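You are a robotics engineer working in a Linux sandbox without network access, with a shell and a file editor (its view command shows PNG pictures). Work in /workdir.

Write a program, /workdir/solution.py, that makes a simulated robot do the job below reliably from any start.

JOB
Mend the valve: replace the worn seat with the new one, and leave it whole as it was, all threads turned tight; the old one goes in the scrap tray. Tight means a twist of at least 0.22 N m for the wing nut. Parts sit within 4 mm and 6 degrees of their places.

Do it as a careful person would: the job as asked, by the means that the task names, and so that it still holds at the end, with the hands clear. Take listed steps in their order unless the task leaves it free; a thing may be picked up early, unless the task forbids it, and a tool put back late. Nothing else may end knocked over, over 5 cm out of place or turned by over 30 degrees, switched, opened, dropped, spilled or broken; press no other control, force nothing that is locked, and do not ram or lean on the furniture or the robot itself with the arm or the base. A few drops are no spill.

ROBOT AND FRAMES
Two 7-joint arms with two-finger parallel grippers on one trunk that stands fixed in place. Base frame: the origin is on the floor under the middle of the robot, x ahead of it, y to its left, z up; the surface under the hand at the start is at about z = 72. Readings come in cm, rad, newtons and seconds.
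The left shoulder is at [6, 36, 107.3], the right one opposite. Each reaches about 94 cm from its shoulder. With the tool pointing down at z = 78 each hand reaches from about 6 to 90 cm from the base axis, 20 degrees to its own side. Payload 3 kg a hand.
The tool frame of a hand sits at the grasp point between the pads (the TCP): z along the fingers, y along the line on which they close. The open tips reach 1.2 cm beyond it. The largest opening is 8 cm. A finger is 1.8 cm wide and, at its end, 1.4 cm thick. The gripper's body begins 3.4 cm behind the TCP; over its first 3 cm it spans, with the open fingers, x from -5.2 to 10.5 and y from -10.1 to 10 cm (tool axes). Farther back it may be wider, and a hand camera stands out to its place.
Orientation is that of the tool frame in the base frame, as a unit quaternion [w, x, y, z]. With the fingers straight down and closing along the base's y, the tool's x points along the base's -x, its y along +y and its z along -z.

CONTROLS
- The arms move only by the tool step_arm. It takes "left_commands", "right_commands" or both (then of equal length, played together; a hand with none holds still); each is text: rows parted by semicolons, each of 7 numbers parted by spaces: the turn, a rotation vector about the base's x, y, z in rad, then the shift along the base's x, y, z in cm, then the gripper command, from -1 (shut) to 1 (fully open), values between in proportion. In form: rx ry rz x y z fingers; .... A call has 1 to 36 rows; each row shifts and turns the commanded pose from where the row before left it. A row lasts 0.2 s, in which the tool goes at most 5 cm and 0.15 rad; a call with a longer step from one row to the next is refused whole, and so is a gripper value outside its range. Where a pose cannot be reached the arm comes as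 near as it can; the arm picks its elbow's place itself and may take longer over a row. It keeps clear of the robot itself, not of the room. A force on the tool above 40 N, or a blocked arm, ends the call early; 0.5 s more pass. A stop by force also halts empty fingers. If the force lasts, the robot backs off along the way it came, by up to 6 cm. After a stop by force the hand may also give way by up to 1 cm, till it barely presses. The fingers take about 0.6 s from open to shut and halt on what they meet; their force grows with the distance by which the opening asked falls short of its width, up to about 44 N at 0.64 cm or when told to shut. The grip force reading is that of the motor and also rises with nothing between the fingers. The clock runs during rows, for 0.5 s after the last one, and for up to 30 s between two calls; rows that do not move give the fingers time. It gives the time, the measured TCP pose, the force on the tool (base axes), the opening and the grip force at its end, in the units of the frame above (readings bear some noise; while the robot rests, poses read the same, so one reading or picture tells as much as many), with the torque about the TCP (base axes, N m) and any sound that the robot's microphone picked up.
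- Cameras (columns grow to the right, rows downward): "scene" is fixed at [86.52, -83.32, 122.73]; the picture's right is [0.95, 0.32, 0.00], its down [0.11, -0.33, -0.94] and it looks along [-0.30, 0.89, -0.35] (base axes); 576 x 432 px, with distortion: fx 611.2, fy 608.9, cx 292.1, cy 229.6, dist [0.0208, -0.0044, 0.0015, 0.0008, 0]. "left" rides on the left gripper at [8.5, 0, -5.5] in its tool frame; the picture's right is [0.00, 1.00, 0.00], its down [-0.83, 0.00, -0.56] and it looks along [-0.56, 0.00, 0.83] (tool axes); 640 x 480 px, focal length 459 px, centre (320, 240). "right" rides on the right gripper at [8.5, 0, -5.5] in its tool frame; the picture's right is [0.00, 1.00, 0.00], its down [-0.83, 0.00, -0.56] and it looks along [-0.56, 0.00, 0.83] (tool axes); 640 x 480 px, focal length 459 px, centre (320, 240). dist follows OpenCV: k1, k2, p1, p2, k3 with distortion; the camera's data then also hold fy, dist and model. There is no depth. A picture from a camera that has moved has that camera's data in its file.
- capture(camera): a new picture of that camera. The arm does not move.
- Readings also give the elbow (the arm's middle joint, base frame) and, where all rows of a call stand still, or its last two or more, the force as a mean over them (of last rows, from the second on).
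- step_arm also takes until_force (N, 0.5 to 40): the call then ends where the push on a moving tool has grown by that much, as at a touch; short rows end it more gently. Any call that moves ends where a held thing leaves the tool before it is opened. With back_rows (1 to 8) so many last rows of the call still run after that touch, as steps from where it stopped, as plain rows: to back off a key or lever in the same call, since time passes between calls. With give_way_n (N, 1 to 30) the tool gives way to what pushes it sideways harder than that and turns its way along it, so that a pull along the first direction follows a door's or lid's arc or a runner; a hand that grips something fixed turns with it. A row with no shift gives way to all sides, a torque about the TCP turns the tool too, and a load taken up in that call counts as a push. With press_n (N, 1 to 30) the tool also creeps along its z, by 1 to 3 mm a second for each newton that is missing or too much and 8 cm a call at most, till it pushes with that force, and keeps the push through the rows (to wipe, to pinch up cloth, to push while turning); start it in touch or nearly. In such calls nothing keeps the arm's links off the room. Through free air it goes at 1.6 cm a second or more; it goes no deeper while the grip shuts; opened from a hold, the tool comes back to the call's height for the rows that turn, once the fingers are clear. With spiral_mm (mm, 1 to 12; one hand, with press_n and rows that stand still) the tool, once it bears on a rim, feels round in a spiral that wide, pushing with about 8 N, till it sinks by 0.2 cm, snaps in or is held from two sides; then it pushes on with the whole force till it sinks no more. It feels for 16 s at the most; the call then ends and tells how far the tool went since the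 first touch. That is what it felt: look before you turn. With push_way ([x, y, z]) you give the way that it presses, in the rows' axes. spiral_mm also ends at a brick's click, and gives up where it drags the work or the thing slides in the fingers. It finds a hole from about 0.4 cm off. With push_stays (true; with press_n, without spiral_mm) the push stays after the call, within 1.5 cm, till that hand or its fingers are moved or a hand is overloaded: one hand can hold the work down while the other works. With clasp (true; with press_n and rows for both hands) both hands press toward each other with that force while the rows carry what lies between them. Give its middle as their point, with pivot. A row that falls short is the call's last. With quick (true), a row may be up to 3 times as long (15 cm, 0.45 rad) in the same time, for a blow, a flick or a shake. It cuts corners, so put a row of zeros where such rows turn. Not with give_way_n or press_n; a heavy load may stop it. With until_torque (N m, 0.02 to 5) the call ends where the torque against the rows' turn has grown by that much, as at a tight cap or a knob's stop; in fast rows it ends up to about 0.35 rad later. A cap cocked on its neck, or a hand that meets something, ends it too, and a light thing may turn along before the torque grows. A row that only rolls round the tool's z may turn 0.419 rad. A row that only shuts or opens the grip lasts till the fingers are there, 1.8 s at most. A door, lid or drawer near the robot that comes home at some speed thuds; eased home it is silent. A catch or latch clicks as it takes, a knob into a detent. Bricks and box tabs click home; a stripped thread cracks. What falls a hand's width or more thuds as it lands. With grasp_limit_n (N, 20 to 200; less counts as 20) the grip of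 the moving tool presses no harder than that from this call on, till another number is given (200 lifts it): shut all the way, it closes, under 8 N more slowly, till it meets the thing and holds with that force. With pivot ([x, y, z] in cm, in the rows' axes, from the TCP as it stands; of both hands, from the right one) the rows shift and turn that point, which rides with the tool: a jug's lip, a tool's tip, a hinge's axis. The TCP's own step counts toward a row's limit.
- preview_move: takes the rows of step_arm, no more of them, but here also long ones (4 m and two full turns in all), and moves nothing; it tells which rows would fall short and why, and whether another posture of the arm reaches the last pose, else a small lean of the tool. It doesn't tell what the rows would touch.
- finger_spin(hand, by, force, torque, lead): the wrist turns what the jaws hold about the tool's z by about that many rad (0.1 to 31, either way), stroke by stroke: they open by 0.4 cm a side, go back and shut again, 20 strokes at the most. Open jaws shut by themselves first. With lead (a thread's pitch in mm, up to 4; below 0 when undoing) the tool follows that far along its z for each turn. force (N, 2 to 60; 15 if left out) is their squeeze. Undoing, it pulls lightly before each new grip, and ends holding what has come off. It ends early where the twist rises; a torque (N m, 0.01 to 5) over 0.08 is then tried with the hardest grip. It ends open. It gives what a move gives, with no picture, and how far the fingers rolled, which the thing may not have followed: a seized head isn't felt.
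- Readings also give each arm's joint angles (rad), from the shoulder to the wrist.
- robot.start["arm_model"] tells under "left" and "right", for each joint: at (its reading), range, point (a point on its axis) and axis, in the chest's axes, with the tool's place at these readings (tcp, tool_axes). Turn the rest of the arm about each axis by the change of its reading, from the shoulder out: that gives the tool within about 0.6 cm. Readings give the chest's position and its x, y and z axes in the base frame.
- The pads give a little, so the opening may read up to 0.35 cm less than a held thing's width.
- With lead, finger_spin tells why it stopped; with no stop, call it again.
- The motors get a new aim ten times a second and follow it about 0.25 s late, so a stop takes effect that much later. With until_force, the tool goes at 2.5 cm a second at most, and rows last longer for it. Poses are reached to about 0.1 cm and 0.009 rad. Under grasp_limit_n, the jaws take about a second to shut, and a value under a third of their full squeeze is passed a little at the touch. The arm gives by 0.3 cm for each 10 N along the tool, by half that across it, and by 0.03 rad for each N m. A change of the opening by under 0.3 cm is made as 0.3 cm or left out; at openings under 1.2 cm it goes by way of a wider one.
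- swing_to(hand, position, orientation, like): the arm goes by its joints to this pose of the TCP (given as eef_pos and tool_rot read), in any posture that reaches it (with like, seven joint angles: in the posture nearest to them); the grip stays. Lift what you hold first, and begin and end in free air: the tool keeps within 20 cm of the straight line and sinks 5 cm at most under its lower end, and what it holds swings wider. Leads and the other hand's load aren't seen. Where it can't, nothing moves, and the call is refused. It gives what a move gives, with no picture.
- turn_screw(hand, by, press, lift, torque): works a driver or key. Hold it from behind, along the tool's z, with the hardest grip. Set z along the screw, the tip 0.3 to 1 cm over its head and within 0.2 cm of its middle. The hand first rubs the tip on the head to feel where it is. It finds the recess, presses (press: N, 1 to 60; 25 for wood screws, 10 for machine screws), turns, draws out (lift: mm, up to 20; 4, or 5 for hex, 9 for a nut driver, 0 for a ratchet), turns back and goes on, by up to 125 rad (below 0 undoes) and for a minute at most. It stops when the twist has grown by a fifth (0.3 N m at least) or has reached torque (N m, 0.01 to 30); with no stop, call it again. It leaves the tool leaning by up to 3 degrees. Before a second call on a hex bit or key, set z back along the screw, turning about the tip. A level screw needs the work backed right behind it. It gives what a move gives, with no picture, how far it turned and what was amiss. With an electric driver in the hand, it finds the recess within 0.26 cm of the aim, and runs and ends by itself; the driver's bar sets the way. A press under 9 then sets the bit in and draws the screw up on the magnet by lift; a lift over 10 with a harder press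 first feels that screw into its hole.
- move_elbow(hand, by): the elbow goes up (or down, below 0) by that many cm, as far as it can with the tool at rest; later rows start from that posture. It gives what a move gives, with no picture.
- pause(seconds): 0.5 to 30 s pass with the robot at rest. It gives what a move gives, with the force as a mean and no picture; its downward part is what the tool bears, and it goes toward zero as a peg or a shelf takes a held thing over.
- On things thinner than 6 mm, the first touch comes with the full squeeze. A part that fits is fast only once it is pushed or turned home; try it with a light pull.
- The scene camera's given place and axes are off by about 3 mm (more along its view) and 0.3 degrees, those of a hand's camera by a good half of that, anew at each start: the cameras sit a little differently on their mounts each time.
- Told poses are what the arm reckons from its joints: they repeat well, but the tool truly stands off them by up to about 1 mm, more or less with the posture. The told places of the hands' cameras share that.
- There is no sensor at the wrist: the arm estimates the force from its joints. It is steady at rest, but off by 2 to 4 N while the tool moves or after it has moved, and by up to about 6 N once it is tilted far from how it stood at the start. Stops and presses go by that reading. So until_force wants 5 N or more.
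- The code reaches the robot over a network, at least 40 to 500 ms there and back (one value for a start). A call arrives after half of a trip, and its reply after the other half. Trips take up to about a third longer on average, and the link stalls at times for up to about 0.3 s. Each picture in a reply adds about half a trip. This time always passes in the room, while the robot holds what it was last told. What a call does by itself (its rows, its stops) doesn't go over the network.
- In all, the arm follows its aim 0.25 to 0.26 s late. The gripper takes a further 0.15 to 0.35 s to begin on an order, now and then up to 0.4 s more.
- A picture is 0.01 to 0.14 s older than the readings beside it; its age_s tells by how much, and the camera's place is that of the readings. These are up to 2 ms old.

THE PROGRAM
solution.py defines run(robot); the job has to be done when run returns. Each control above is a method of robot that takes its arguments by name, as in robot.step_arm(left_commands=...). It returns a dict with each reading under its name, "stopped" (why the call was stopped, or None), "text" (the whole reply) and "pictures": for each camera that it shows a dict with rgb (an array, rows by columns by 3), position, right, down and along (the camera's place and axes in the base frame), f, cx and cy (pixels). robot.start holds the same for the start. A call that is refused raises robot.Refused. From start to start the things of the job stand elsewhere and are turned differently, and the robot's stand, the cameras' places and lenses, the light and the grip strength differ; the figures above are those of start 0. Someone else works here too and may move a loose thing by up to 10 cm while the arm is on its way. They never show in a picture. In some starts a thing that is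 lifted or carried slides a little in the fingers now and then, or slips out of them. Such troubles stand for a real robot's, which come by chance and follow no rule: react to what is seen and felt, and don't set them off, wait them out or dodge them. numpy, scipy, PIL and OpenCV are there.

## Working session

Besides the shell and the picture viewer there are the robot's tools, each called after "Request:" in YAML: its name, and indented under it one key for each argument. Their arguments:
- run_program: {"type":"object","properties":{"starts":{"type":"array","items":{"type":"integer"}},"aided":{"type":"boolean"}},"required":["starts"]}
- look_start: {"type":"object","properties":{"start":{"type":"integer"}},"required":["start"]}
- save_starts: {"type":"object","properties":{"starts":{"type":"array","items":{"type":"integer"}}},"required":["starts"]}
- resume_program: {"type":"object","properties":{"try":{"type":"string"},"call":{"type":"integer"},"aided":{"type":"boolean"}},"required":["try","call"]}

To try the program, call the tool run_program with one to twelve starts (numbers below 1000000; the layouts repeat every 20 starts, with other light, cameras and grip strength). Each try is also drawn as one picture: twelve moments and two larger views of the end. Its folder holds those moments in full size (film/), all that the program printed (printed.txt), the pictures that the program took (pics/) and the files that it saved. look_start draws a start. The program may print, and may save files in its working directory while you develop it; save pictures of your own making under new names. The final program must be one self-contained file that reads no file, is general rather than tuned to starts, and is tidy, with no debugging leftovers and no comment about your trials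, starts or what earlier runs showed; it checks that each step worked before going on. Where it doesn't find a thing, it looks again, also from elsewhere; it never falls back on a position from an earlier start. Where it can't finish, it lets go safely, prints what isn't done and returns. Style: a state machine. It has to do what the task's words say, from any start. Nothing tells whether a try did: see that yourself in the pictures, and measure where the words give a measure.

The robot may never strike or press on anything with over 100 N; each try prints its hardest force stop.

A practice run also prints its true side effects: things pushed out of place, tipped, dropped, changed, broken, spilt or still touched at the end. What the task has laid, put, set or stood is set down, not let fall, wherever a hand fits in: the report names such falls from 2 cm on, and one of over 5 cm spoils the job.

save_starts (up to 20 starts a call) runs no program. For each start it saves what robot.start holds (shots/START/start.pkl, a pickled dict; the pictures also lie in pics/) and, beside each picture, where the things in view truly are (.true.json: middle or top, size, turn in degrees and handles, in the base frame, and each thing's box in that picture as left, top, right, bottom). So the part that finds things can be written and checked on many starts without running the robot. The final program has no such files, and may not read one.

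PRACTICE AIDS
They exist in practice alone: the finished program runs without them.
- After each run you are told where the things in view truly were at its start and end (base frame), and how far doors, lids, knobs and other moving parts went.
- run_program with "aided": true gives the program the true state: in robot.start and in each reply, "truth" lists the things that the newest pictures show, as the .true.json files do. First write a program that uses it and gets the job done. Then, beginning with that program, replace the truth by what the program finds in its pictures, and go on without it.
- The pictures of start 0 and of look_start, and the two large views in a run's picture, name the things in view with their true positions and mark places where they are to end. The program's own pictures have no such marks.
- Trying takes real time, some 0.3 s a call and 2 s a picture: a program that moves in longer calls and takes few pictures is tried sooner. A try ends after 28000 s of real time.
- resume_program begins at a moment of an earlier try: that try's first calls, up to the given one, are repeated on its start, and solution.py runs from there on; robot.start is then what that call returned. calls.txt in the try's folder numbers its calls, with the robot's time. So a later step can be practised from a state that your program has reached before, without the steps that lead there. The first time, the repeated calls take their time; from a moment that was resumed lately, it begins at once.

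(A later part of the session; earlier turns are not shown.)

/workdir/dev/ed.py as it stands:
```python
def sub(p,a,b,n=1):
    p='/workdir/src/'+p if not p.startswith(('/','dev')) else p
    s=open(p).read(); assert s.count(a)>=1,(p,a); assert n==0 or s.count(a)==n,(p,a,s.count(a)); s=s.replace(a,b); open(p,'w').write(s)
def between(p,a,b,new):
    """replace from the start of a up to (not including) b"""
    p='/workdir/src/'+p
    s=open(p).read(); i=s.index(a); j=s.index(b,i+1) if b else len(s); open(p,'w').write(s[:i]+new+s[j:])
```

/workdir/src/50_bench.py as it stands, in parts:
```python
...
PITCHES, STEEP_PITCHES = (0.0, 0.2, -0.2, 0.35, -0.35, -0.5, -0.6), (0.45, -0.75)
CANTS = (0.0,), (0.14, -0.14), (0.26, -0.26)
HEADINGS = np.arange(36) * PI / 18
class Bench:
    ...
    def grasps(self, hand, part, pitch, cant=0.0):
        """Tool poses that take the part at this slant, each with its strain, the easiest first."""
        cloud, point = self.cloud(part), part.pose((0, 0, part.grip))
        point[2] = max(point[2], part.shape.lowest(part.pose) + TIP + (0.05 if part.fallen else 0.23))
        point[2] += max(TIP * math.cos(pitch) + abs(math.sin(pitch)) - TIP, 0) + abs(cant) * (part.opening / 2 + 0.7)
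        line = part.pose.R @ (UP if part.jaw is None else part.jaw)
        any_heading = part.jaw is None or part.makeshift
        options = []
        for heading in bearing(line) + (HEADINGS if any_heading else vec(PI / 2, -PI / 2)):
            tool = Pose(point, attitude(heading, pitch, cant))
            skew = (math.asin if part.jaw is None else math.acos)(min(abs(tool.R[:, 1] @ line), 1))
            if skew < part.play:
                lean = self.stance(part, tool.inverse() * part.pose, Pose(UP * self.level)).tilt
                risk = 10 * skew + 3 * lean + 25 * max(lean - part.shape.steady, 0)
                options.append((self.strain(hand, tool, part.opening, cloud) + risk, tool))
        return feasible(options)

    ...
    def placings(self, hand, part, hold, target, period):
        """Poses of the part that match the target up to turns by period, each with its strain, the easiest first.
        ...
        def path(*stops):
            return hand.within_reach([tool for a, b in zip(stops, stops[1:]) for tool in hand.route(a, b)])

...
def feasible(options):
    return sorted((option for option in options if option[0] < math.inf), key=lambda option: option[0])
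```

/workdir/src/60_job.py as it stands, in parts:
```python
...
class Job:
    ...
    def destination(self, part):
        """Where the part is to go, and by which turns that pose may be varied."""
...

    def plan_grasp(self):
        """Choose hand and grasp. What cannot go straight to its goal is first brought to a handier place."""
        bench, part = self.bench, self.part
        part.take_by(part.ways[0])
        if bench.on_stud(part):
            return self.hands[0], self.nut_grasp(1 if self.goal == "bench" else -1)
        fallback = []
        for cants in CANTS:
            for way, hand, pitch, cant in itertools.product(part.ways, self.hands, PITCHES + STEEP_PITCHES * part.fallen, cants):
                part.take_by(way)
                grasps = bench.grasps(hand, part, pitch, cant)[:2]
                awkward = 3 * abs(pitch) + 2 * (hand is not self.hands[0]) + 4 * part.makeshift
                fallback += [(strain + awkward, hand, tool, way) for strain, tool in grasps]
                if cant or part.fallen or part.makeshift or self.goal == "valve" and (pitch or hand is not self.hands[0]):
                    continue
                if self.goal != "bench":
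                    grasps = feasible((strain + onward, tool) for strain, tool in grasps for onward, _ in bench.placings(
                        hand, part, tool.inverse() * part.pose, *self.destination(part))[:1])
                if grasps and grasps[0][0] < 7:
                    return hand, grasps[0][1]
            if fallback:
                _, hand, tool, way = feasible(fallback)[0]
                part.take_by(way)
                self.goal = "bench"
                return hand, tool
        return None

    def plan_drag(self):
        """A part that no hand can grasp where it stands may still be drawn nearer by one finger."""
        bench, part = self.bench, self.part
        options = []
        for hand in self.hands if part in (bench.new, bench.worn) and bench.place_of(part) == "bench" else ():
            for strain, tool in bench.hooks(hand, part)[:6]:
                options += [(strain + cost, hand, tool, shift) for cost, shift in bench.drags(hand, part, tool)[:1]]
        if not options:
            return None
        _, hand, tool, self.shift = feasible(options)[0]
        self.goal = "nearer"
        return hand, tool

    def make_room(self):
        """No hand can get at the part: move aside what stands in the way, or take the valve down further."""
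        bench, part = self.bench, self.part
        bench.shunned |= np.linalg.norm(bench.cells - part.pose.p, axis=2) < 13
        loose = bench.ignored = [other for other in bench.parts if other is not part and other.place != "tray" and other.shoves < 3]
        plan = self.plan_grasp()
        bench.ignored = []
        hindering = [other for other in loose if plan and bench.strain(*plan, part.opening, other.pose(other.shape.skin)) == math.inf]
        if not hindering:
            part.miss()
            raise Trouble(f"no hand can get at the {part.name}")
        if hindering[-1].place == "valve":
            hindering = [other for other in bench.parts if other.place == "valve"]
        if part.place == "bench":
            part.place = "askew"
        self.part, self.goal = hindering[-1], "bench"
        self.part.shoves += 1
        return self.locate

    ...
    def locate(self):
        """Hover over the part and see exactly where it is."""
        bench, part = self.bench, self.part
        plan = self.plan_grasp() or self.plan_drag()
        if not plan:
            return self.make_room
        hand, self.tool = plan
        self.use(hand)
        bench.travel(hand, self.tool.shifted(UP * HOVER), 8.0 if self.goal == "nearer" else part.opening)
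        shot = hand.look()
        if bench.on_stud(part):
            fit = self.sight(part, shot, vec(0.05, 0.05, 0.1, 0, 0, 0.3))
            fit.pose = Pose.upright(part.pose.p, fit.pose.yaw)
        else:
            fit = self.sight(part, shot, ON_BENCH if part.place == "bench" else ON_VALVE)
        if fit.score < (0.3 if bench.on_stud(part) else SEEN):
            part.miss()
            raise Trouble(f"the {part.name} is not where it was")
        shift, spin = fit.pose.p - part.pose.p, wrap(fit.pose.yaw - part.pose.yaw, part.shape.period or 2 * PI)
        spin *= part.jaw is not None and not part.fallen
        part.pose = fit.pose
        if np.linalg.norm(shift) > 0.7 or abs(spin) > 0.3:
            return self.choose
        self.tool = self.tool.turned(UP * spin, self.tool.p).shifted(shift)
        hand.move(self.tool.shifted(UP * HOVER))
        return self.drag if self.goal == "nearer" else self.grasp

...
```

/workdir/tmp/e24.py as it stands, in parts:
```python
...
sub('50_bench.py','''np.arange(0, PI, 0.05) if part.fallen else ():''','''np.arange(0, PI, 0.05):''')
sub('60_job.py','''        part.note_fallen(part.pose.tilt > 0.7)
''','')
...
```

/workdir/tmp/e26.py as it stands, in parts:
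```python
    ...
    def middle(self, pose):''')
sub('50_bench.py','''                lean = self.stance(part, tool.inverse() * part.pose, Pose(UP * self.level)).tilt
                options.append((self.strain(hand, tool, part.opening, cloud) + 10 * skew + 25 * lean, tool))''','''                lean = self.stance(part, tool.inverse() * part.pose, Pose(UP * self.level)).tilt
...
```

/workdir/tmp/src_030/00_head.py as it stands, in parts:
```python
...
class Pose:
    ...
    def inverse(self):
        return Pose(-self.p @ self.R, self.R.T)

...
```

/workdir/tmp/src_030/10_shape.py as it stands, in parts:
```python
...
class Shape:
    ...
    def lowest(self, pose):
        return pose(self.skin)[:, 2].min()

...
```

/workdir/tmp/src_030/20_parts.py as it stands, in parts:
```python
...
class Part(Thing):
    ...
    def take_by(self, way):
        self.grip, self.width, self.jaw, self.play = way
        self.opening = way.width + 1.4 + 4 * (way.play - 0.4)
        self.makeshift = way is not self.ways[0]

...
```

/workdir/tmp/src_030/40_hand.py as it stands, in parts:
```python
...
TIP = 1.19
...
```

```bash
cd /workdir && python3 - <<'E'
import sys; sys.path.insert(0,'dev')
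from ed import *
between('50_bench.py','''        cloud, point = self.cloud(part), part.pose((0, 0, part.grip))''','''        line = part.pose.R''','''        if abs(cant) * part.width > 0.6:
            return []
        cloud, point = self.cloud(part), part.pose((0, 0, part.grip))
        dip = TIP + (0.05 if part.fallen else 0.23) + abs(cant) * (part.opening / 2 + 0.7)
        point[2] = max(point[2], part.shape.lowest(part.pose) + dip)
        point[2] += max(TIP * math.cos(pitch) + abs(math.sin(pitch)) - TIP, 0)
''')
sub('50_bench.py','CANTS = (0.0,), (0.14, -0.14), (0.26, -0.26)','CANTS = (0.14, -0.14, 0.26, -0.26)')
sub('60_job.py','def plan_grasp(self):','def plan_grasp(self, cants=(0.0,)):')
between('60_job.py','''        fallback = []
        for cants in CANTS''','''    def plan_drag''','''        fallback = []
        for way, hand, pitch, cant in itertools.product(part.ways, self.hands, PITCHES + STEEP_PITCHES * part.fallen, cants):
            part.take_by(way)
            grasps = bench.grasps(hand, part, pitch, cant)[:2]
            awkward = 3 * abs(pitch) + 10 * abs(cant) + 2 * (hand is not self.hands[0]) + 4 * part.makeshift
            fallback += [(strain + awkward, hand, tool, way) for strain, tool in grasps]
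            if cant or part.fallen or part.makeshift or self.goal == "valve" and (pitch or hand is not self.hands[0]):
                continue
            if self.goal != "bench":
                grasps = feasible((strain + onward, tool) for strain, tool in grasps for onward, _ in bench.placings(
                    hand, part, tool.inverse() * part.pose, *self.destination(part))[:1])
            if grasps and grasps[0][0] < 7:
                return hand, grasps[0][1]
        if not fallback:
            return None
        _, hand, tool, way = feasible(fallback)[0]
        part.take_by(way)
        self.goal = "bench"
        return hand, tool

''')
sub('60_job.py','''        plan = self.plan_grasp()
        bench.ignored''','''        plan = self.plan_grasp() or self.plan_grasp(CANTS)
        bench.ignored''')
sub('60_job.py','plan = self.plan_grasp() or self.plan_drag()','plan = self.plan_grasp() or self.plan_drag() or self.plan_grasp(CANTS)')
E
grep -A60 "Found: second wing nut askew.*tilt120" runs/031_start49/trace.txt | grep -v "search\|clutter" | cut -c1-200 | sed 's/\[(\[56.3[^)]*),/[/' | head -64
```

```text
Found: second wing nut askew [66.51,28.52,73.58] yaw-18 tilt120.1 uvz[3.7,-13.4,1.5] cpu47 [66.2,27.5,72.9] [([66.3,27.6,72.8],-19.0,120)]
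== c64 t144 choose second wing nut bench
== c64 t144 locate second wing nut bench
      c65 t177 l n13  p[66.03,26.99,80.34] err[0.01,-0.12,-0.01] roll2.18 w5.49 F[1,0,0] M-0.02
    sight c66 second wing nut 0.63 [66.57,28.49,73.58] yaw-18 tilt121.1 d[0.06,-0.03,-0.0] [([66.3,27.6,72.8],-19.0,120)]
      c67 t178 l n1  p[66.07,27.1,80.34] err[-0.01,0.02,-0.01] roll2.17 w5.49 F[0,0,1] M0.02
== c67 t178 grasp second wing nut bench
      c68 t182 l n15 f12 p[66.09,27.09,73.27] err[0.01,0.01,-0.08] roll2.17 w5.49 F[1,-2,0] M0.14
      c69 t183 l n2  p[66.08,27.09,73.27] err[0.0,0.01,-0.08] roll2.16 w4.08 F[0,0,0] M0.15
== c69 t183 lift second wing nut bench
      c70 t185 l n6 f30 p[66.1,27.07,75.77] err[0.02,-0.01,-0.08] roll2.16 w4.08 F[1,1,-1] M-0.10
== c70 t185 carry second wing nut bench
      ! 71 ['stopped in row 11 (left hand): the held thing left the tool; the commanded pose is now the measured one']
      c72 t190 l n27  p[65.31,27.17,81.51] err[0.02,0.08,-0.02] roll1.27 w0.00 F[1,-2,0] M-0.04
Trouble: the second wing nut slipped out of the fingers.
== c72 t190 draw_back second wing nut bench
      c73 t192 l n9 f15 p[65.25,27.15,85.46] err[-0.04,0.06,-0.07] roll1.28 w0.00 F[0,0,-1] M-0.05
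      c74 t194 l n2  p[65.25,27.15,85.46] err[-0.04,0.06,-0.07] roll1.28 w7.96 F[0,0,-1] M-0.04
== c74 t194 choose second wing nut bench
== c74 t194 seek second wing nut bench
      c75 t195 l n2  p[64.28,26.81,87.82] err[0.04,0.05,-0.11] roll1.31 w7.96 F[2,0,-1] M-0.08
      c77 t198 l n12  p[65.77,30.23,87.91] err[-0.0,0.03,-0.02] roll-0.33 w7.96 F[2,-2,-1] M0.01
    seek score 0.61
== c78 t198 size_up second wing nut bench
Found: second wing nut askew [69.37,30.1,73.02] yaw101 tilt92.2 uvz[6.5,-11.8,0.9] cpu9 [70.6,30.3,73.0] [([70.7,30.4,72.9],-80.0,90)]
== c78 t198 choose second wing nut bench
== c78 t198 locate second wing nut bench
      c79 t211 l n12  p[71.1,30.39,80.62] err[0.02,-0.01,-0.04] roll0.70 w5.46 F[0,-1,0] M0.10 pitch-0.60 joints[0.3,1.2,-0.4,0.9,0.3,1.7,-0.2] j7roll0.57
    sight c80 second wing nut 0.64 [69.45,30.14,73.01] yaw101 tilt92.0 d[0.07,0.04,-0.0] [([70.7,30.4,72.9],-80.0,90)]
      c81 t212 l n1  p[71.15,30.5,80.62] err[0.0,0.06,-0.04] roll0.70 w5.46 F[1,-2,0] M0.01 pitch-0.60 joints[0.3,1.2,-0.4,0.9,0.3,1.7,-0.2] j7roll0.57
== c81 t212 grasp second wing nut bench
      c82 t216 l n15 f12 p[71.19,30.42,73.6] err[0.04,-0.02,-0.06] roll0.71 w5.46 F[3,-1,1] M0.04 pitch-0.60 joints[0.3,1.3,-0.4,0.8,0.3,1.6,-0.2] j7roll0.60
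      c83 t218 l n2  p[71.19,30.47,73.62] err[0.04,0.03,-0.04] roll0.70 w0.96 F[3,0,1] M0.10 pitch-0.60 joints[0.3,1.3,-0.4,0.8,0.3,1.6,-0.2] j7roll0.59
== c83 t218 lift second wing nut bench
      c84 t220 l n6 f30 p[71.17,30.52,76.1] err[0.02,0.08,-0.06] roll0.70 w0.96 F[1,0,-1] M-0.10 pitch-0.60 joints[0.3,1.3,-0.4,0.9,0.3,1.7,-0.2] j7roll0.58
== c84 t220 carry second wing nut bench
      c85 t224 l n16  p[64.39,24.24,81.33] err[0.01,0.08,-0.02] roll-0.16 w0.96 F[1,0,-1] M0.07 pitch0.51 joints[-0.1,0.5,0.3,2.2,1.1,0.2,-1.8] j7roll-1.02
    hold c86 second wing nut 0.04 [1.12,-0.01,1.49] d[0.0,0.0,0.0] rot[0.0,0.0,0.0] [([65.2,25.2,79.1],-145.0,40)]
      c87 t226 l n1  p[64.38,24.15,81.32] err[-0.0,-0.01,-0.03] roll-0.16 w0.96 F[2,0,0] M0.03 pitch0.51 joints[-0.1,0.5,0.3,2.2,1.1,0.2,-1.8] j7roll-1.01
== c87 t226 set_down second wing nut bench
      c88 t229 l n29 f6 p[64.46,24.08,75.74] err[0.08,-0.08,0.0] roll-0.20 w0.96 F[1,0,-1] M0.17 pitch0.51 joints[-0.1,0.7,0.4,2.1,1.2,0.1,-2.0] j7roll-1.19 STOP
    hold c89 second wing nut 0.05 [1.12,-0.01,1.49] d[0.0,0.0,0.0] rot[0.0,0.0,0.0] [([65.2,25.1,73.5],-143.0,39)]
Trouble: the second wing nut met something on its way down.
== c89 t229 back_off second wing nut bench
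      c90 t233 l n7 f20 p[64.43,24.15,78.76] err[0.05,-0.01,0.02] roll-0.17 w0.96 F[1,-1,-2] M-0.01 pitch0.50 joints[-0.1,0.6,0.4,2.1,1.2,0.1,-1.9] j7roll-1.09
== c90 t233 carry second wing nut bench
      c91 t235 l n5  p[76.66,24.75,81.33] err[0.02,-0.02,-0.02] roll0.31 w0.96 F[0,0,-2] M0.06 pitch0.51 joints[0.2,0.8,-0.0,1.8,0.9,0.2,-1.1] j7roll-0.36
    hold c92 second wing nut 0.08 [1.12,-0.01,1.49] d[0.0,0.0,0.0] rot[0.0,0.0,0.0] [([77.0,26.0,79.2],-119.0,38)]
      c93 t237 l n1  p[76.66,24.74,81.32] err[0.02,-0.03,-0.03] roll0.31 w0.96 F[1,0,-1] M0.06 pitch0.51 joints[0.2,0.8,-0.0,1.8,0.9,0.2,-1.2] j7roll-0.37
== c93 t237 set_down second wing nut bench
      c94 t240 l n28 f6 p[76.69,24.78,75.66] err[0.05,0.01,-0.0] roll0.28 w0.94 F[1,0,0] M0.16 pitch0.51 joints[0.2,0.9,0.1,1.7,0.9,0.1,-1.2] j7roll-0.45 STOP
    hold c95 second wing nut 0.02 [1.12,-0.01,1.49] d[0.0,0.0,0.0] rot[0.0,0.0,0.0] [([77.0,26.1,73.5],-118.0,38)]
Trouble: the second wing nut met something on its way down.
== c95 t240 back_off second wing nut bench
      c96 t244 l n7 f20 p[76.72,24.76,78.68] err[0.08,-0.01,0.02] roll0.30 w0.94 F[1,0,-2] M0.00 pitch0.50 joints[0.2,0.8,0.0,1.7,0.9,0.2,-1.2] j7roll-0.38
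== c96 t244 carry second wing nut bench
      c97 t247 l n12  p[79.31,45.46,81.34] err[0.02,0.01,-0.01] roll-1.16 w0.94 F[1,-1,0] M0.09 pitch0.50 joints[-0.3,1.1,0.0,1.1,0.5,1.2,-2.1] j7roll-1.35
    hold c98 second wing nut 0.02 [1.12,-0.01,1.49] d[0.0,0.0,0.0] rot[0.0,0.0,0.0] [([80.5,45.7,79.2],175.0,39)]
```

```bash
cd /workdir && wc -l src/*.py && cat build.sh && cat src/00_head.py src/10_shape.py src/20_parts.py
```

```text
   97 src/00_head.py
  151 src/10_shape.py
  193 src/20_parts.py
  341 src/30_vision.py
  204 src/40_hand.py
  272 src/50_bench.py
  809 src/60_job.py
 2067 total
#!/bin/bash
# build.sh [final] | [extra python line ...]
cd /workdir
if [ "$1" = final ]; then cat src/*.py > solution.py; else cat src/*.py dev/trace.py > solution.py; for l in "$@"; do echo "$l" >> solution.py; done; fi
python3 -c "import ast;ast.parse(open('solution.py').read())" && wc -l solution.py
"""Mend the valve: take it apart, scrap the worn seat, fit the new one, and build it up again.

Every part is known by its shape. Its pose, on the bench, on the valve or in the fingers, comes
from fitting the outline of that shape to the edges in the hand camera's pictures.
Lengths are in cm, angles in rad, forces in N.
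"""
import collections
import contextlib
import itertools
import math

import cv2
import numpy as np
from scipy import ndimage
from scipy.spatial.transform import Rotation

PI = math.pi
LENGTHWAYS, SIDEWAYS, UP = np.eye(3)


# ---------------------------------------------------------------------------------- geometry

def vec(*values):
    return np.array(values, float)


def turn(rotvec):
    return Rotation.from_rotvec(rotvec).as_matrix()


def rotvec(matrix):
    return Rotation.from_matrix(matrix).as_rotvec()


def unit(v):
    return v / np.maximum(np.linalg.norm(v, axis=-1, keepdims=True), 1e-9)


def wrap(angle, period=2 * PI):
    return (angle + period / 2) % period - period / 2


def bearing(v):
    return math.atan2(v[1], v[0])


def level(angle):
    return vec(math.cos(angle), math.sin(angle), 0.0)


def ring(count):
    """So many level unit vectors, evenly spread."""
    return np.array([level(2 * PI * k / count) for k in range(count)])


def apart(a, b):
    """Distance between two points as seen from above."""
    return math.hypot(a[0] - b[0], a[1] - b[1])


class Pose:
    """A rigid placement: calling it maps local points outward, back() maps them inward."""

    def __init__(self, p=(0, 0, 0), R=None):
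        self.p = np.array(p, float)
        self.R = np.eye(3) if R is None else R

    @staticmethod
    def upright(p, yaw=0.0):
        return Pose(p, turn(UP * yaw))

    def __call__(self, points):
        return np.asarray(points, float) @ self.R.T + self.p

    def back(self, points):
        return (np.asarray(points, float) - self.p) @ self.R

    def __mul__(self, other):
        return Pose(self(other.p), self.R @ other.R)

    def inverse(self):
        return Pose(-self.p @ self.R, self.R.T)

    def shifted(self, by):
        return Pose(self.p + by, self.R)

    def turned(self, by, about):
        R = turn(by)
        return Pose(about + R @ (self.p - about), R @ self.R)

    @property
    def yaw(self):
        return bearing(self.R[:, 0])

    @property
    def tilt(self):
        return math.acos(np.clip(self.R[2, 2], -1, 1))


# ------------------------------------------------------------------------------------ shapes

GREY, ORANGE, RED, BLUE, ANY = range(5)


class Shape:
    """Solids (upright tubes and convex blocks) that hide things, edges that show, and painted skin points.

    period is the turn about z after which it looks the same, 0 if it is round; cue is its telltale paint;
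    tumbles are the ways in which it comes to rest when it topples, each a tilt and a turn about its own z.
    """

    SKIN = 0.04

    def __init__(self, gap, period=0.0, cue=GREY, tumbles=()):
        self.gap, self.period, self.cue, self.paint, self.tumbles = gap, period, cue, cue, tumbles
        self.tubes, self.blocks = [], []
        self.points, self.tangents, self.facings, self.skin = np.zeros((4, 0, 3))
        self.bulges, self.paints = np.zeros(0), np.zeros(0, int)

    @property
    def radius(self):
        return np.hypot(*self.skin[:, :2].T).max()

    @property
    def height(self):
        return self.skin[:, 2].max()

    @property
    def steady(self):
        """A lean from which it surely rocks back onto its foot."""
        return 0.8 * math.atan2(np.hypot(*self.skin[self.skin[:, 2] < 0.05, :2].T).max(), self.skin[:, 2].mean())

    def middle(self, pose):
        return pose((0, 0, self.height / 2))

    def lowest(self, pose):
        return pose(self.skin)[:, 2].min()

    def resting(self, R, point):
        """The pose, so turned, whose middle is over the point and whose lowest part is on the point's level."""
        pose = Pose(point, R)
        return pose.shifted(point - vec(*self.middle(pose)[:2], self.lowest(pose)))

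    def _edge(self, points, tangents, bulge=0.0, facing=(0, 0, 0)):
        """With a bulge, the edge is the limb of a rod about the points; with facing, of a quarter rod."""
        for b in (bulge, -bulge) if bulge else (0.0,):
            self.points = np.vstack([self.points, points])
            self.tangents = np.vstack([self.tangents, tangents])
            self.facings = np.vstack([self.facings, np.tile(unit(vec(*facing)), (len(points), 1))])
            self.bulges = np.append(self.bulges, np.full(len(points), b))

    def _coat(self, points):
        self.skin = np.vstack([self.skin, points])
        self.paints = np.append(self.paints, np.full(len(points), self.paint))

    def _between(self, a, b):
        return np.linspace(a, b, math.ceil(np.max(np.linalg.norm(np.atleast_2d(b - a), axis=1)) / (2.5 * self.gap)) + 1)

    def line(self, a, b, bulge=0.0, facing=(0, 0, 0)):
        a, b = vec(*a), vec(*b)
        n = max(1, round(np.linalg.norm(b - a) / self.gap))
        self._edge(a + np.outer((np.arange(n) + 0.5) / n, b - a), np.tile(unit(b - a), (n, 1)), bulge, facing)

    def circle(self, r, z, x=0.0, y=0.0):
        out = ring(max(12, round(2 * PI * r / self.gap)))
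        self._edge(r * out + (x, y, z), np.cross(UP, out))

    def tube(self, r, z0, z1, bore=0.0, x=0.0, limbs=True):
        self.tubes.append((x, bore, r, z0, z1))
        if limbs:
            self.line((x, 0, z0), (x, 0, z1), r)
        out = ring(max(6, round(2.5 * r / self.gap)))
        for z in self._between(z0, z1):
            self._coat(r * out + (x, 0, z))
        self._coat((r + bore) / 2 * out + (x, 0, z1))

    def prism(self, corners, through, edges=None):
        """A convex face swept along a vector; edges names the face's sides that show."""
        corners, through = np.array(corners, float), vec(*through)
        ends = np.roll(corners, -1, 0)
        normals = unit(np.cross(ends - corners, through))
        normals *= np.sign(np.sum(normals * (corners - corners.mean(0)), 1))[:, None]
        normals = np.vstack([normals, -unit(through), unit(through)])
        self.blocks.append((normals, np.sum(normals * np.vstack([corners, corners[0], corners[0] + through]), 1)))
        for i in range(len(corners)) if edges is None else edges:
            self.line(corners[i], ends[i])
            self.line(corners[i] + through, ends[i] + through)
        rim = np.vstack([self._between(a, b)[:-1] for a, b in zip(corners, ends)])
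        self._coat(np.vstack(self._between(rim, rim + through)))
        if len(corners) == 4:
            self._coat(np.vstack(self._between(self._between(*corners[:2]), self._between(*corners[:1:-1]))) + through)

    def box(self, x, y, z, edges=None):
        self.prism([(x[0], y[0], z[0]), (x[1], y[0], z[0]), (x[1], y[1], z[0]), (x[0], y[1], z[0])],
                   (0, 0, z[1] - z[0]), edges)

    def slab(self, x, y, z0, z1, r):
        """A plate of these half sizes whose edges are rounded by r."""
        self.box((0.3 * r - x, x - 0.3 * r), (0.3 * r - y, y - 0.3 * r), (z0 + 0.3 * r, z1 - 0.3 * r), ())
        for z, up in ((z0 + r, -1), (z1 - r, 1)):
            for s in (-1, 1):
                self.line((0.5 - x, s * (y - r), z), (x - 0.5, s * (y - r), z), r, (0, s, up))
                self.line((s * (x - r), 0.5 - y, z), (s * (x - r), y - 0.5, z), r, (s, 0, up))

    def stack(self, other, z):
        """Take in another shape, standing at this height."""
        self.tubes += [(x, bore, r, z0 + z, z1 + z) for x, bore, r, z0, z1 in other.tubes]
        self.blocks += [(normals, offsets + normals[:, 2] * z) for normals, offsets in other.blocks]
        for name in ("points", "skin", "tangents", "facings", "bulges", "paints"):
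            more = getattr(other, name) + UP * z if name in ("points", "skin") else getattr(other, name)
            setattr(self, name, np.concatenate([getattr(self, name), more]))

    def hides(self, points, eye):
        """Which points have a solid of this shape between them and the eye."""
        ray = eye - points
        ray[np.abs(ray) < 1e-9] = 1e-9
        hidden = np.zeros(len(points), bool)
        for normals, offsets in self.blocks:
            rate = ray @ normals.T
            t = (offsets - self.SKIN - points @ normals.T) / np.where(np.abs(rate) < 1e-9, 1e-9, rate)
            enter = np.where(rate <= -1e-9, t, 0).max(1).clip(0)
            hidden |= enter < np.where(rate > -1e-9, t, 1).min(1)
        flat = np.sum(ray[:, :2] ** 2, 1)
        for x, bore, r, z0, z1 in self.tubes:
            rel = points[:, :2] - (x, 0)
            mid = -np.sum(rel * ray[:, :2], 1) / flat
            miss = np.sum(rel ** 2, 1) - mid ** 2 * flat
            half = np.sqrt(np.maximum((r - self.SKIN) ** 2 - miss, 0) / flat)
            ta, tb = (z0 + self.SKIN - points[:, 2]) / ray[:, 2], (z1 - self.SKIN - points[:, 2]) / ray[:, 2]
            enter = np.maximum(np.minimum(ta, tb), mid - half).clip(0)
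            leave = np.minimum(np.minimum(np.maximum(ta, tb), mid + half), 1)
            hit = enter < leave
            if bore:
                half = np.sqrt(np.maximum((bore + self.SKIN) ** 2 - miss, 0) / flat)
                hit &= (enter < mid - half) | (leave > mid + half)
            hidden |= hit
        return hidden

    def outline(self, eye):
        """The edge points that can be seen from the eye, and their tangents. Foreshortened edges are thinned out."""
        side = np.cross(self.tangents, eye - self.points)
        sine = (self.bulges / np.maximum(np.linalg.norm(side, axis=1), 1e-6)).clip(-1, 1)[:, None]
        out = self.bulges[:, None] * (np.sqrt(1 - sine ** 2) * unit(side) + sine * np.cross(unit(side), self.tangents))
        points = self.points + out
        shown = np.sum((unit(out) - 0.7 * self.facings) * self.facings, 1) >= 0
        shown &= np.linalg.norm(side, axis=1) > np.linalg.norm(eye - points, axis=1) * (0.618 * np.arange(len(side)) % 0.8)
        shown &= ~self.hides(points, eye)
        return points[shown], self.tangents[shown]


# ------------------------------------------------------------------------------------- things

STUD, STUD_TOP = 6.6, 12.15
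PITCH, THREAD = 0.125, 0.8
TRAY_FLOOR = 0.4


def body_shape():
    s = Shape(0.3, PI, ORANGE)
    s.slab(8.0, 3.1, 3.5, 4.5, 0.37)
    s.tube(2.6, 0.59, 3.5)
    s.circle(2.6, 0.59)
    s.paint = GREY
    s.slab(8.43, 4.43, 0, 0.59, 0.1)
    for side in (-1, 1):
        s.tube(0.4, 4.5, STUD_TOP - 0.1, x=side * STUD)
        s.circle(0.3, STUD_TOP, side * STUD)
        s.circle(0.32, 0.69, side * 7.23, 3.3)
        s.circle(0.32, 0.69, side * 7.23, -3.3)
    s.paint = ANY
    s.box((-1.3, 1.3), (-5.2, 5.2), (0.8, 3.4), ())
    s.tube(1.0, 4.5, 4.8, limbs=False)
    s.circle(1.0, 4.5)
    return s


def seat_shape(paint):
    s = Shape(0.2, cue=paint)
    s.tube(2.1, 0, 1.4, 1.09)
    s.tube(1.9, 1.4, 1.6, 1.29, limbs=False)
    for r, z in ((2.1, 0.03), (2.1, 1.4), (1.9, 1.6), (1.29, 1.6), (1.09, 1.4)):
        s.circle(r, z)
    return s


def flipped_seat_shape():
    s = Shape(0.2, cue=BLUE)
    s.tube(1.9, 0, 0.2, 1.29, limbs=False)
    s.tube(2.1, 0.2, 1.6, 1.09)
    for r, z in ((2.1, 0.2), (2.1, 1.6), (1.09, 1.6)):
        s.circle(r, z)
    return s


def poppet_shape():
    s = Shape(0.2, cue=RED, tumbles=((1.8, 0), (0.85, 0)))
    s.tube(1.7, 0.8, 1.41)
    s.paint = GREY
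    s.tube(1.0, 0, 0.8)
    s.tube(0.6, 1.75, 6.0)
    s.tube(0.4, 1.41, 6.4, limbs=False)
    for r, z in ((1.7, 0.8), (1.7, 1.41), (0.6, 1.75), (0.4, 6.4)):
        s.circle(r, z)
    return s


def barrel_shape():
    s = Shape(0.25, cue=ORANGE, tumbles=((PI / 2, 0),))
    s.tube(2.8, 0, 5, 2.37)
    for r, z in ((2.8, 0), (2.8, 5), (2.37, 5)):
        s.circle(r, z)
    return s


def guide_shape(flipped=False):
    s = Shape(0.25, PI / 2, ORANGE)
    for out in ring(4):
        for side in (-0.15, 0.15):
            s.line(*(r * out + side * np.cross(UP, out) + (1.6 if flipped else 1.3) * UP for r in (1.1, 1.6)))
    for r, bore, *ends in ((2.15, 1.61, 0, 0.5), (2.8, 1.61, 0.5, 1.3), (1.1, 0.76, 0.5, 2.1)):
        s.tube(r, *sorted(2.1 - z if flipped else z for z in ends), bore, limbs=r == 2.8)
    for r, z in (((2.8, 0.8), (2.8, 1.6), (2.15, 2.1), (1.61, 2.1), (1.1, 1.6), (0.76, 1.6)) if flipped else
                 ((2.8, 0.5), (2.8, 1.3), (1.61, 1.3), (1.1, 2.1), (0.76, 2.1))):
        s.circle(r, z)
    return s


def cover_shape():
    s = Shape(0.3, PI)
    s.box((-8, 8), (-2.8, 2.8), (0, 0.8))
    s.tube(1.75, 0.8, 2.8, 1.34)
    s.tube(1.81, 2.8, 5.0, 1.34)
    s.tube(1.7, 5.0, 5.2, 1.34, limbs=False)
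    for r, z, x in ((1.75, 0.8, 0), (1.7, 5.2, 0), (1.34, 5.2, 0), (0.56, 0.8, STUD), (0.56, 0.8, -STUD)):
        s.circle(r, z, x)
    return s


def nut_shape():
    s = Shape(0.15, PI, tumbles=((PI / 2, -0.31), (PI / 2, 0.31), (2.09, 0)))
    s.tube(0.9, 0, 1.27, 0.45)
    for r, z in ((0.9, 0), (0.9, 1.27), (0.45, 1.27)):
        s.circle(r, z)
    wing = ((0.8, 0.39), (1.32, 0.39), (2.19, 1.73), (1.85, 2.55), (1.63, 2.55), (0.74, 1.32))
    for side in (-1, 1):
        s.prism([(side * x, -0.15, z) for x, z in wing], (0, 0.3, 0), range(5))
    return s


def tray_shape():
    s = Shape(0.4, PI, RED)
    s.box((-4.6, 4.6), (-5.6, 5.6), (0, TRAY_FLOOR), ())
    for k in (-1, 1):
        s.box((-4.2, 4.2), (k * 5.7, k * 6.0), (0, 2.5), ())
        s.box((k * 4.7, k * 5.0), (-5.2, 5.2), (0, 2.5), ())
        for inset, z in ((0, 0.1), (0, 2.45), (0.3, 2.45)):
            s.line((-3.9, k * (6 - inset), z), (3.9, k * (6 - inset), z))
            s.line((k * (5 - inset), -4.9, z), (k * (5 - inset), 4.9, z))
    return s


def leaflet_shape():
    """A board that leans back; the origin is the middle of its foot."""
    s = Shape(0.7, 2 * PI, ANY)

    def at(x, up):
        return x, 0.5 * up, 0.15 + 0.866 * up

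    s.prism([at(x, up) + vec(0, 0.26, -0.15) for x, up in ((-21, 0), (21, 0), (21, 30), (-21, 30))], (0, -0.26, 0.15))
    s.prism([(-21, 0.3, 0), (-21, 19.3, 0), (-21, 15.3, 25.9)], (42, 0, 0), ())
    for x0, x1, low, high in ((-20.2, 20.2, 0.9, 9.65), (-20.2, 0, 18.4, 27.2), (4.5, 16.1, 1.25, 7.3)):
        for a, b in (((x0, low), (x1, low)), ((x0, high), (x1, high)), ((x0, low), (x0, high)), ((x1, low), (x1, high))):
            s.line(at(*a), at(*b))
    s.line(at(0, 0.9), at(0, 18.4))
    return s


def finger_shape(width):
    s = Shape(1.0)
    for side in (-1, 1):
        profile = ((0.05, 1.3), (1.5, 1.3), (2.8, -2), (2.8, -6), (0.05, -6))
        s.prism([(-1.1, side * (width / 2 + y), z) for y, z in profile], (2.2, 0, 0), ())
    return s


class Thing:
    """Something on the bench. Once it is missed, its pose is None and last_seen tells where it was."""

    def __init__(self, name, shape):
        self.name, self.shape = name, shape
        self.pose = self.last_seen = None

    def miss(self):
        self.pose, self.last_seen = None, self.pose or self.last_seen


class Way(collections.namedtuple("Way", "grip width jaw play", defaults=(None, 0.4))):
    """A way to take a part: the height of the grip over its foot, the width that the pads meet there, the line on
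    which the jaws close (None: any across its axis), and by how much they may be off that line."""


class Part(Thing):
    """A loose part. home is its foot in the valve's frame. Its place is "valve", "bench", "tray", "hand",
    or "askew", which is anywhere and anyhow else.

    Only the first of the ways to take it serves to fit it. If it can land upside down, it has a second shape for that.
    """

    def __init__(self, name, shapes, home, *ways):
        super().__init__(name, shapes[0])
        self.shapes, self.home, self.ways = shapes, Pose(home), ways
        self.place, self.misses, self.shoves, self.dropped = "valve", 0, 0, False
        self.take_by(ways[0])

    def take_by(self, way):
        self.grip, self.width, self.jaw, self.play = way
        self.opening = way.width + 1.4 + 4 * (way.play - 0.4)
        self.makeshift = way is not self.ways[0]

    @property
    def fallen(self):
        return self.pose.tilt > 0.7

    @property
    def flipped(self):
        return self.shape is not self.shapes[0]

    def other_way_up(self):
        """Go over to the other shape, with the pose that leaves the part where it is."""
        self.shape = self.shapes[not self.flipped]
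        self.pose = self.pose * Pose(UP * self.shape.height, turn(LENGTHWAYS * PI))


class Nut(Part):
    """travel is how far it stands over the cover and twist what it was last turned tight with.
    On its stud, its stage is "running", "down" or "tight"."""

    def __init__(self, name, side):
        super().__init__(name, [nut_shape()], (side * STUD, 0, 11.1),
                         Way(1.45, 1.7, SIDEWAYS), Way(1.73, 4.05), Way(0.75, 1.5, UP), Way(0.9, 1.5, UP, 1.0))
        self.travel, self.twist, self.stage = 0.0, 0.0, "tight"
```

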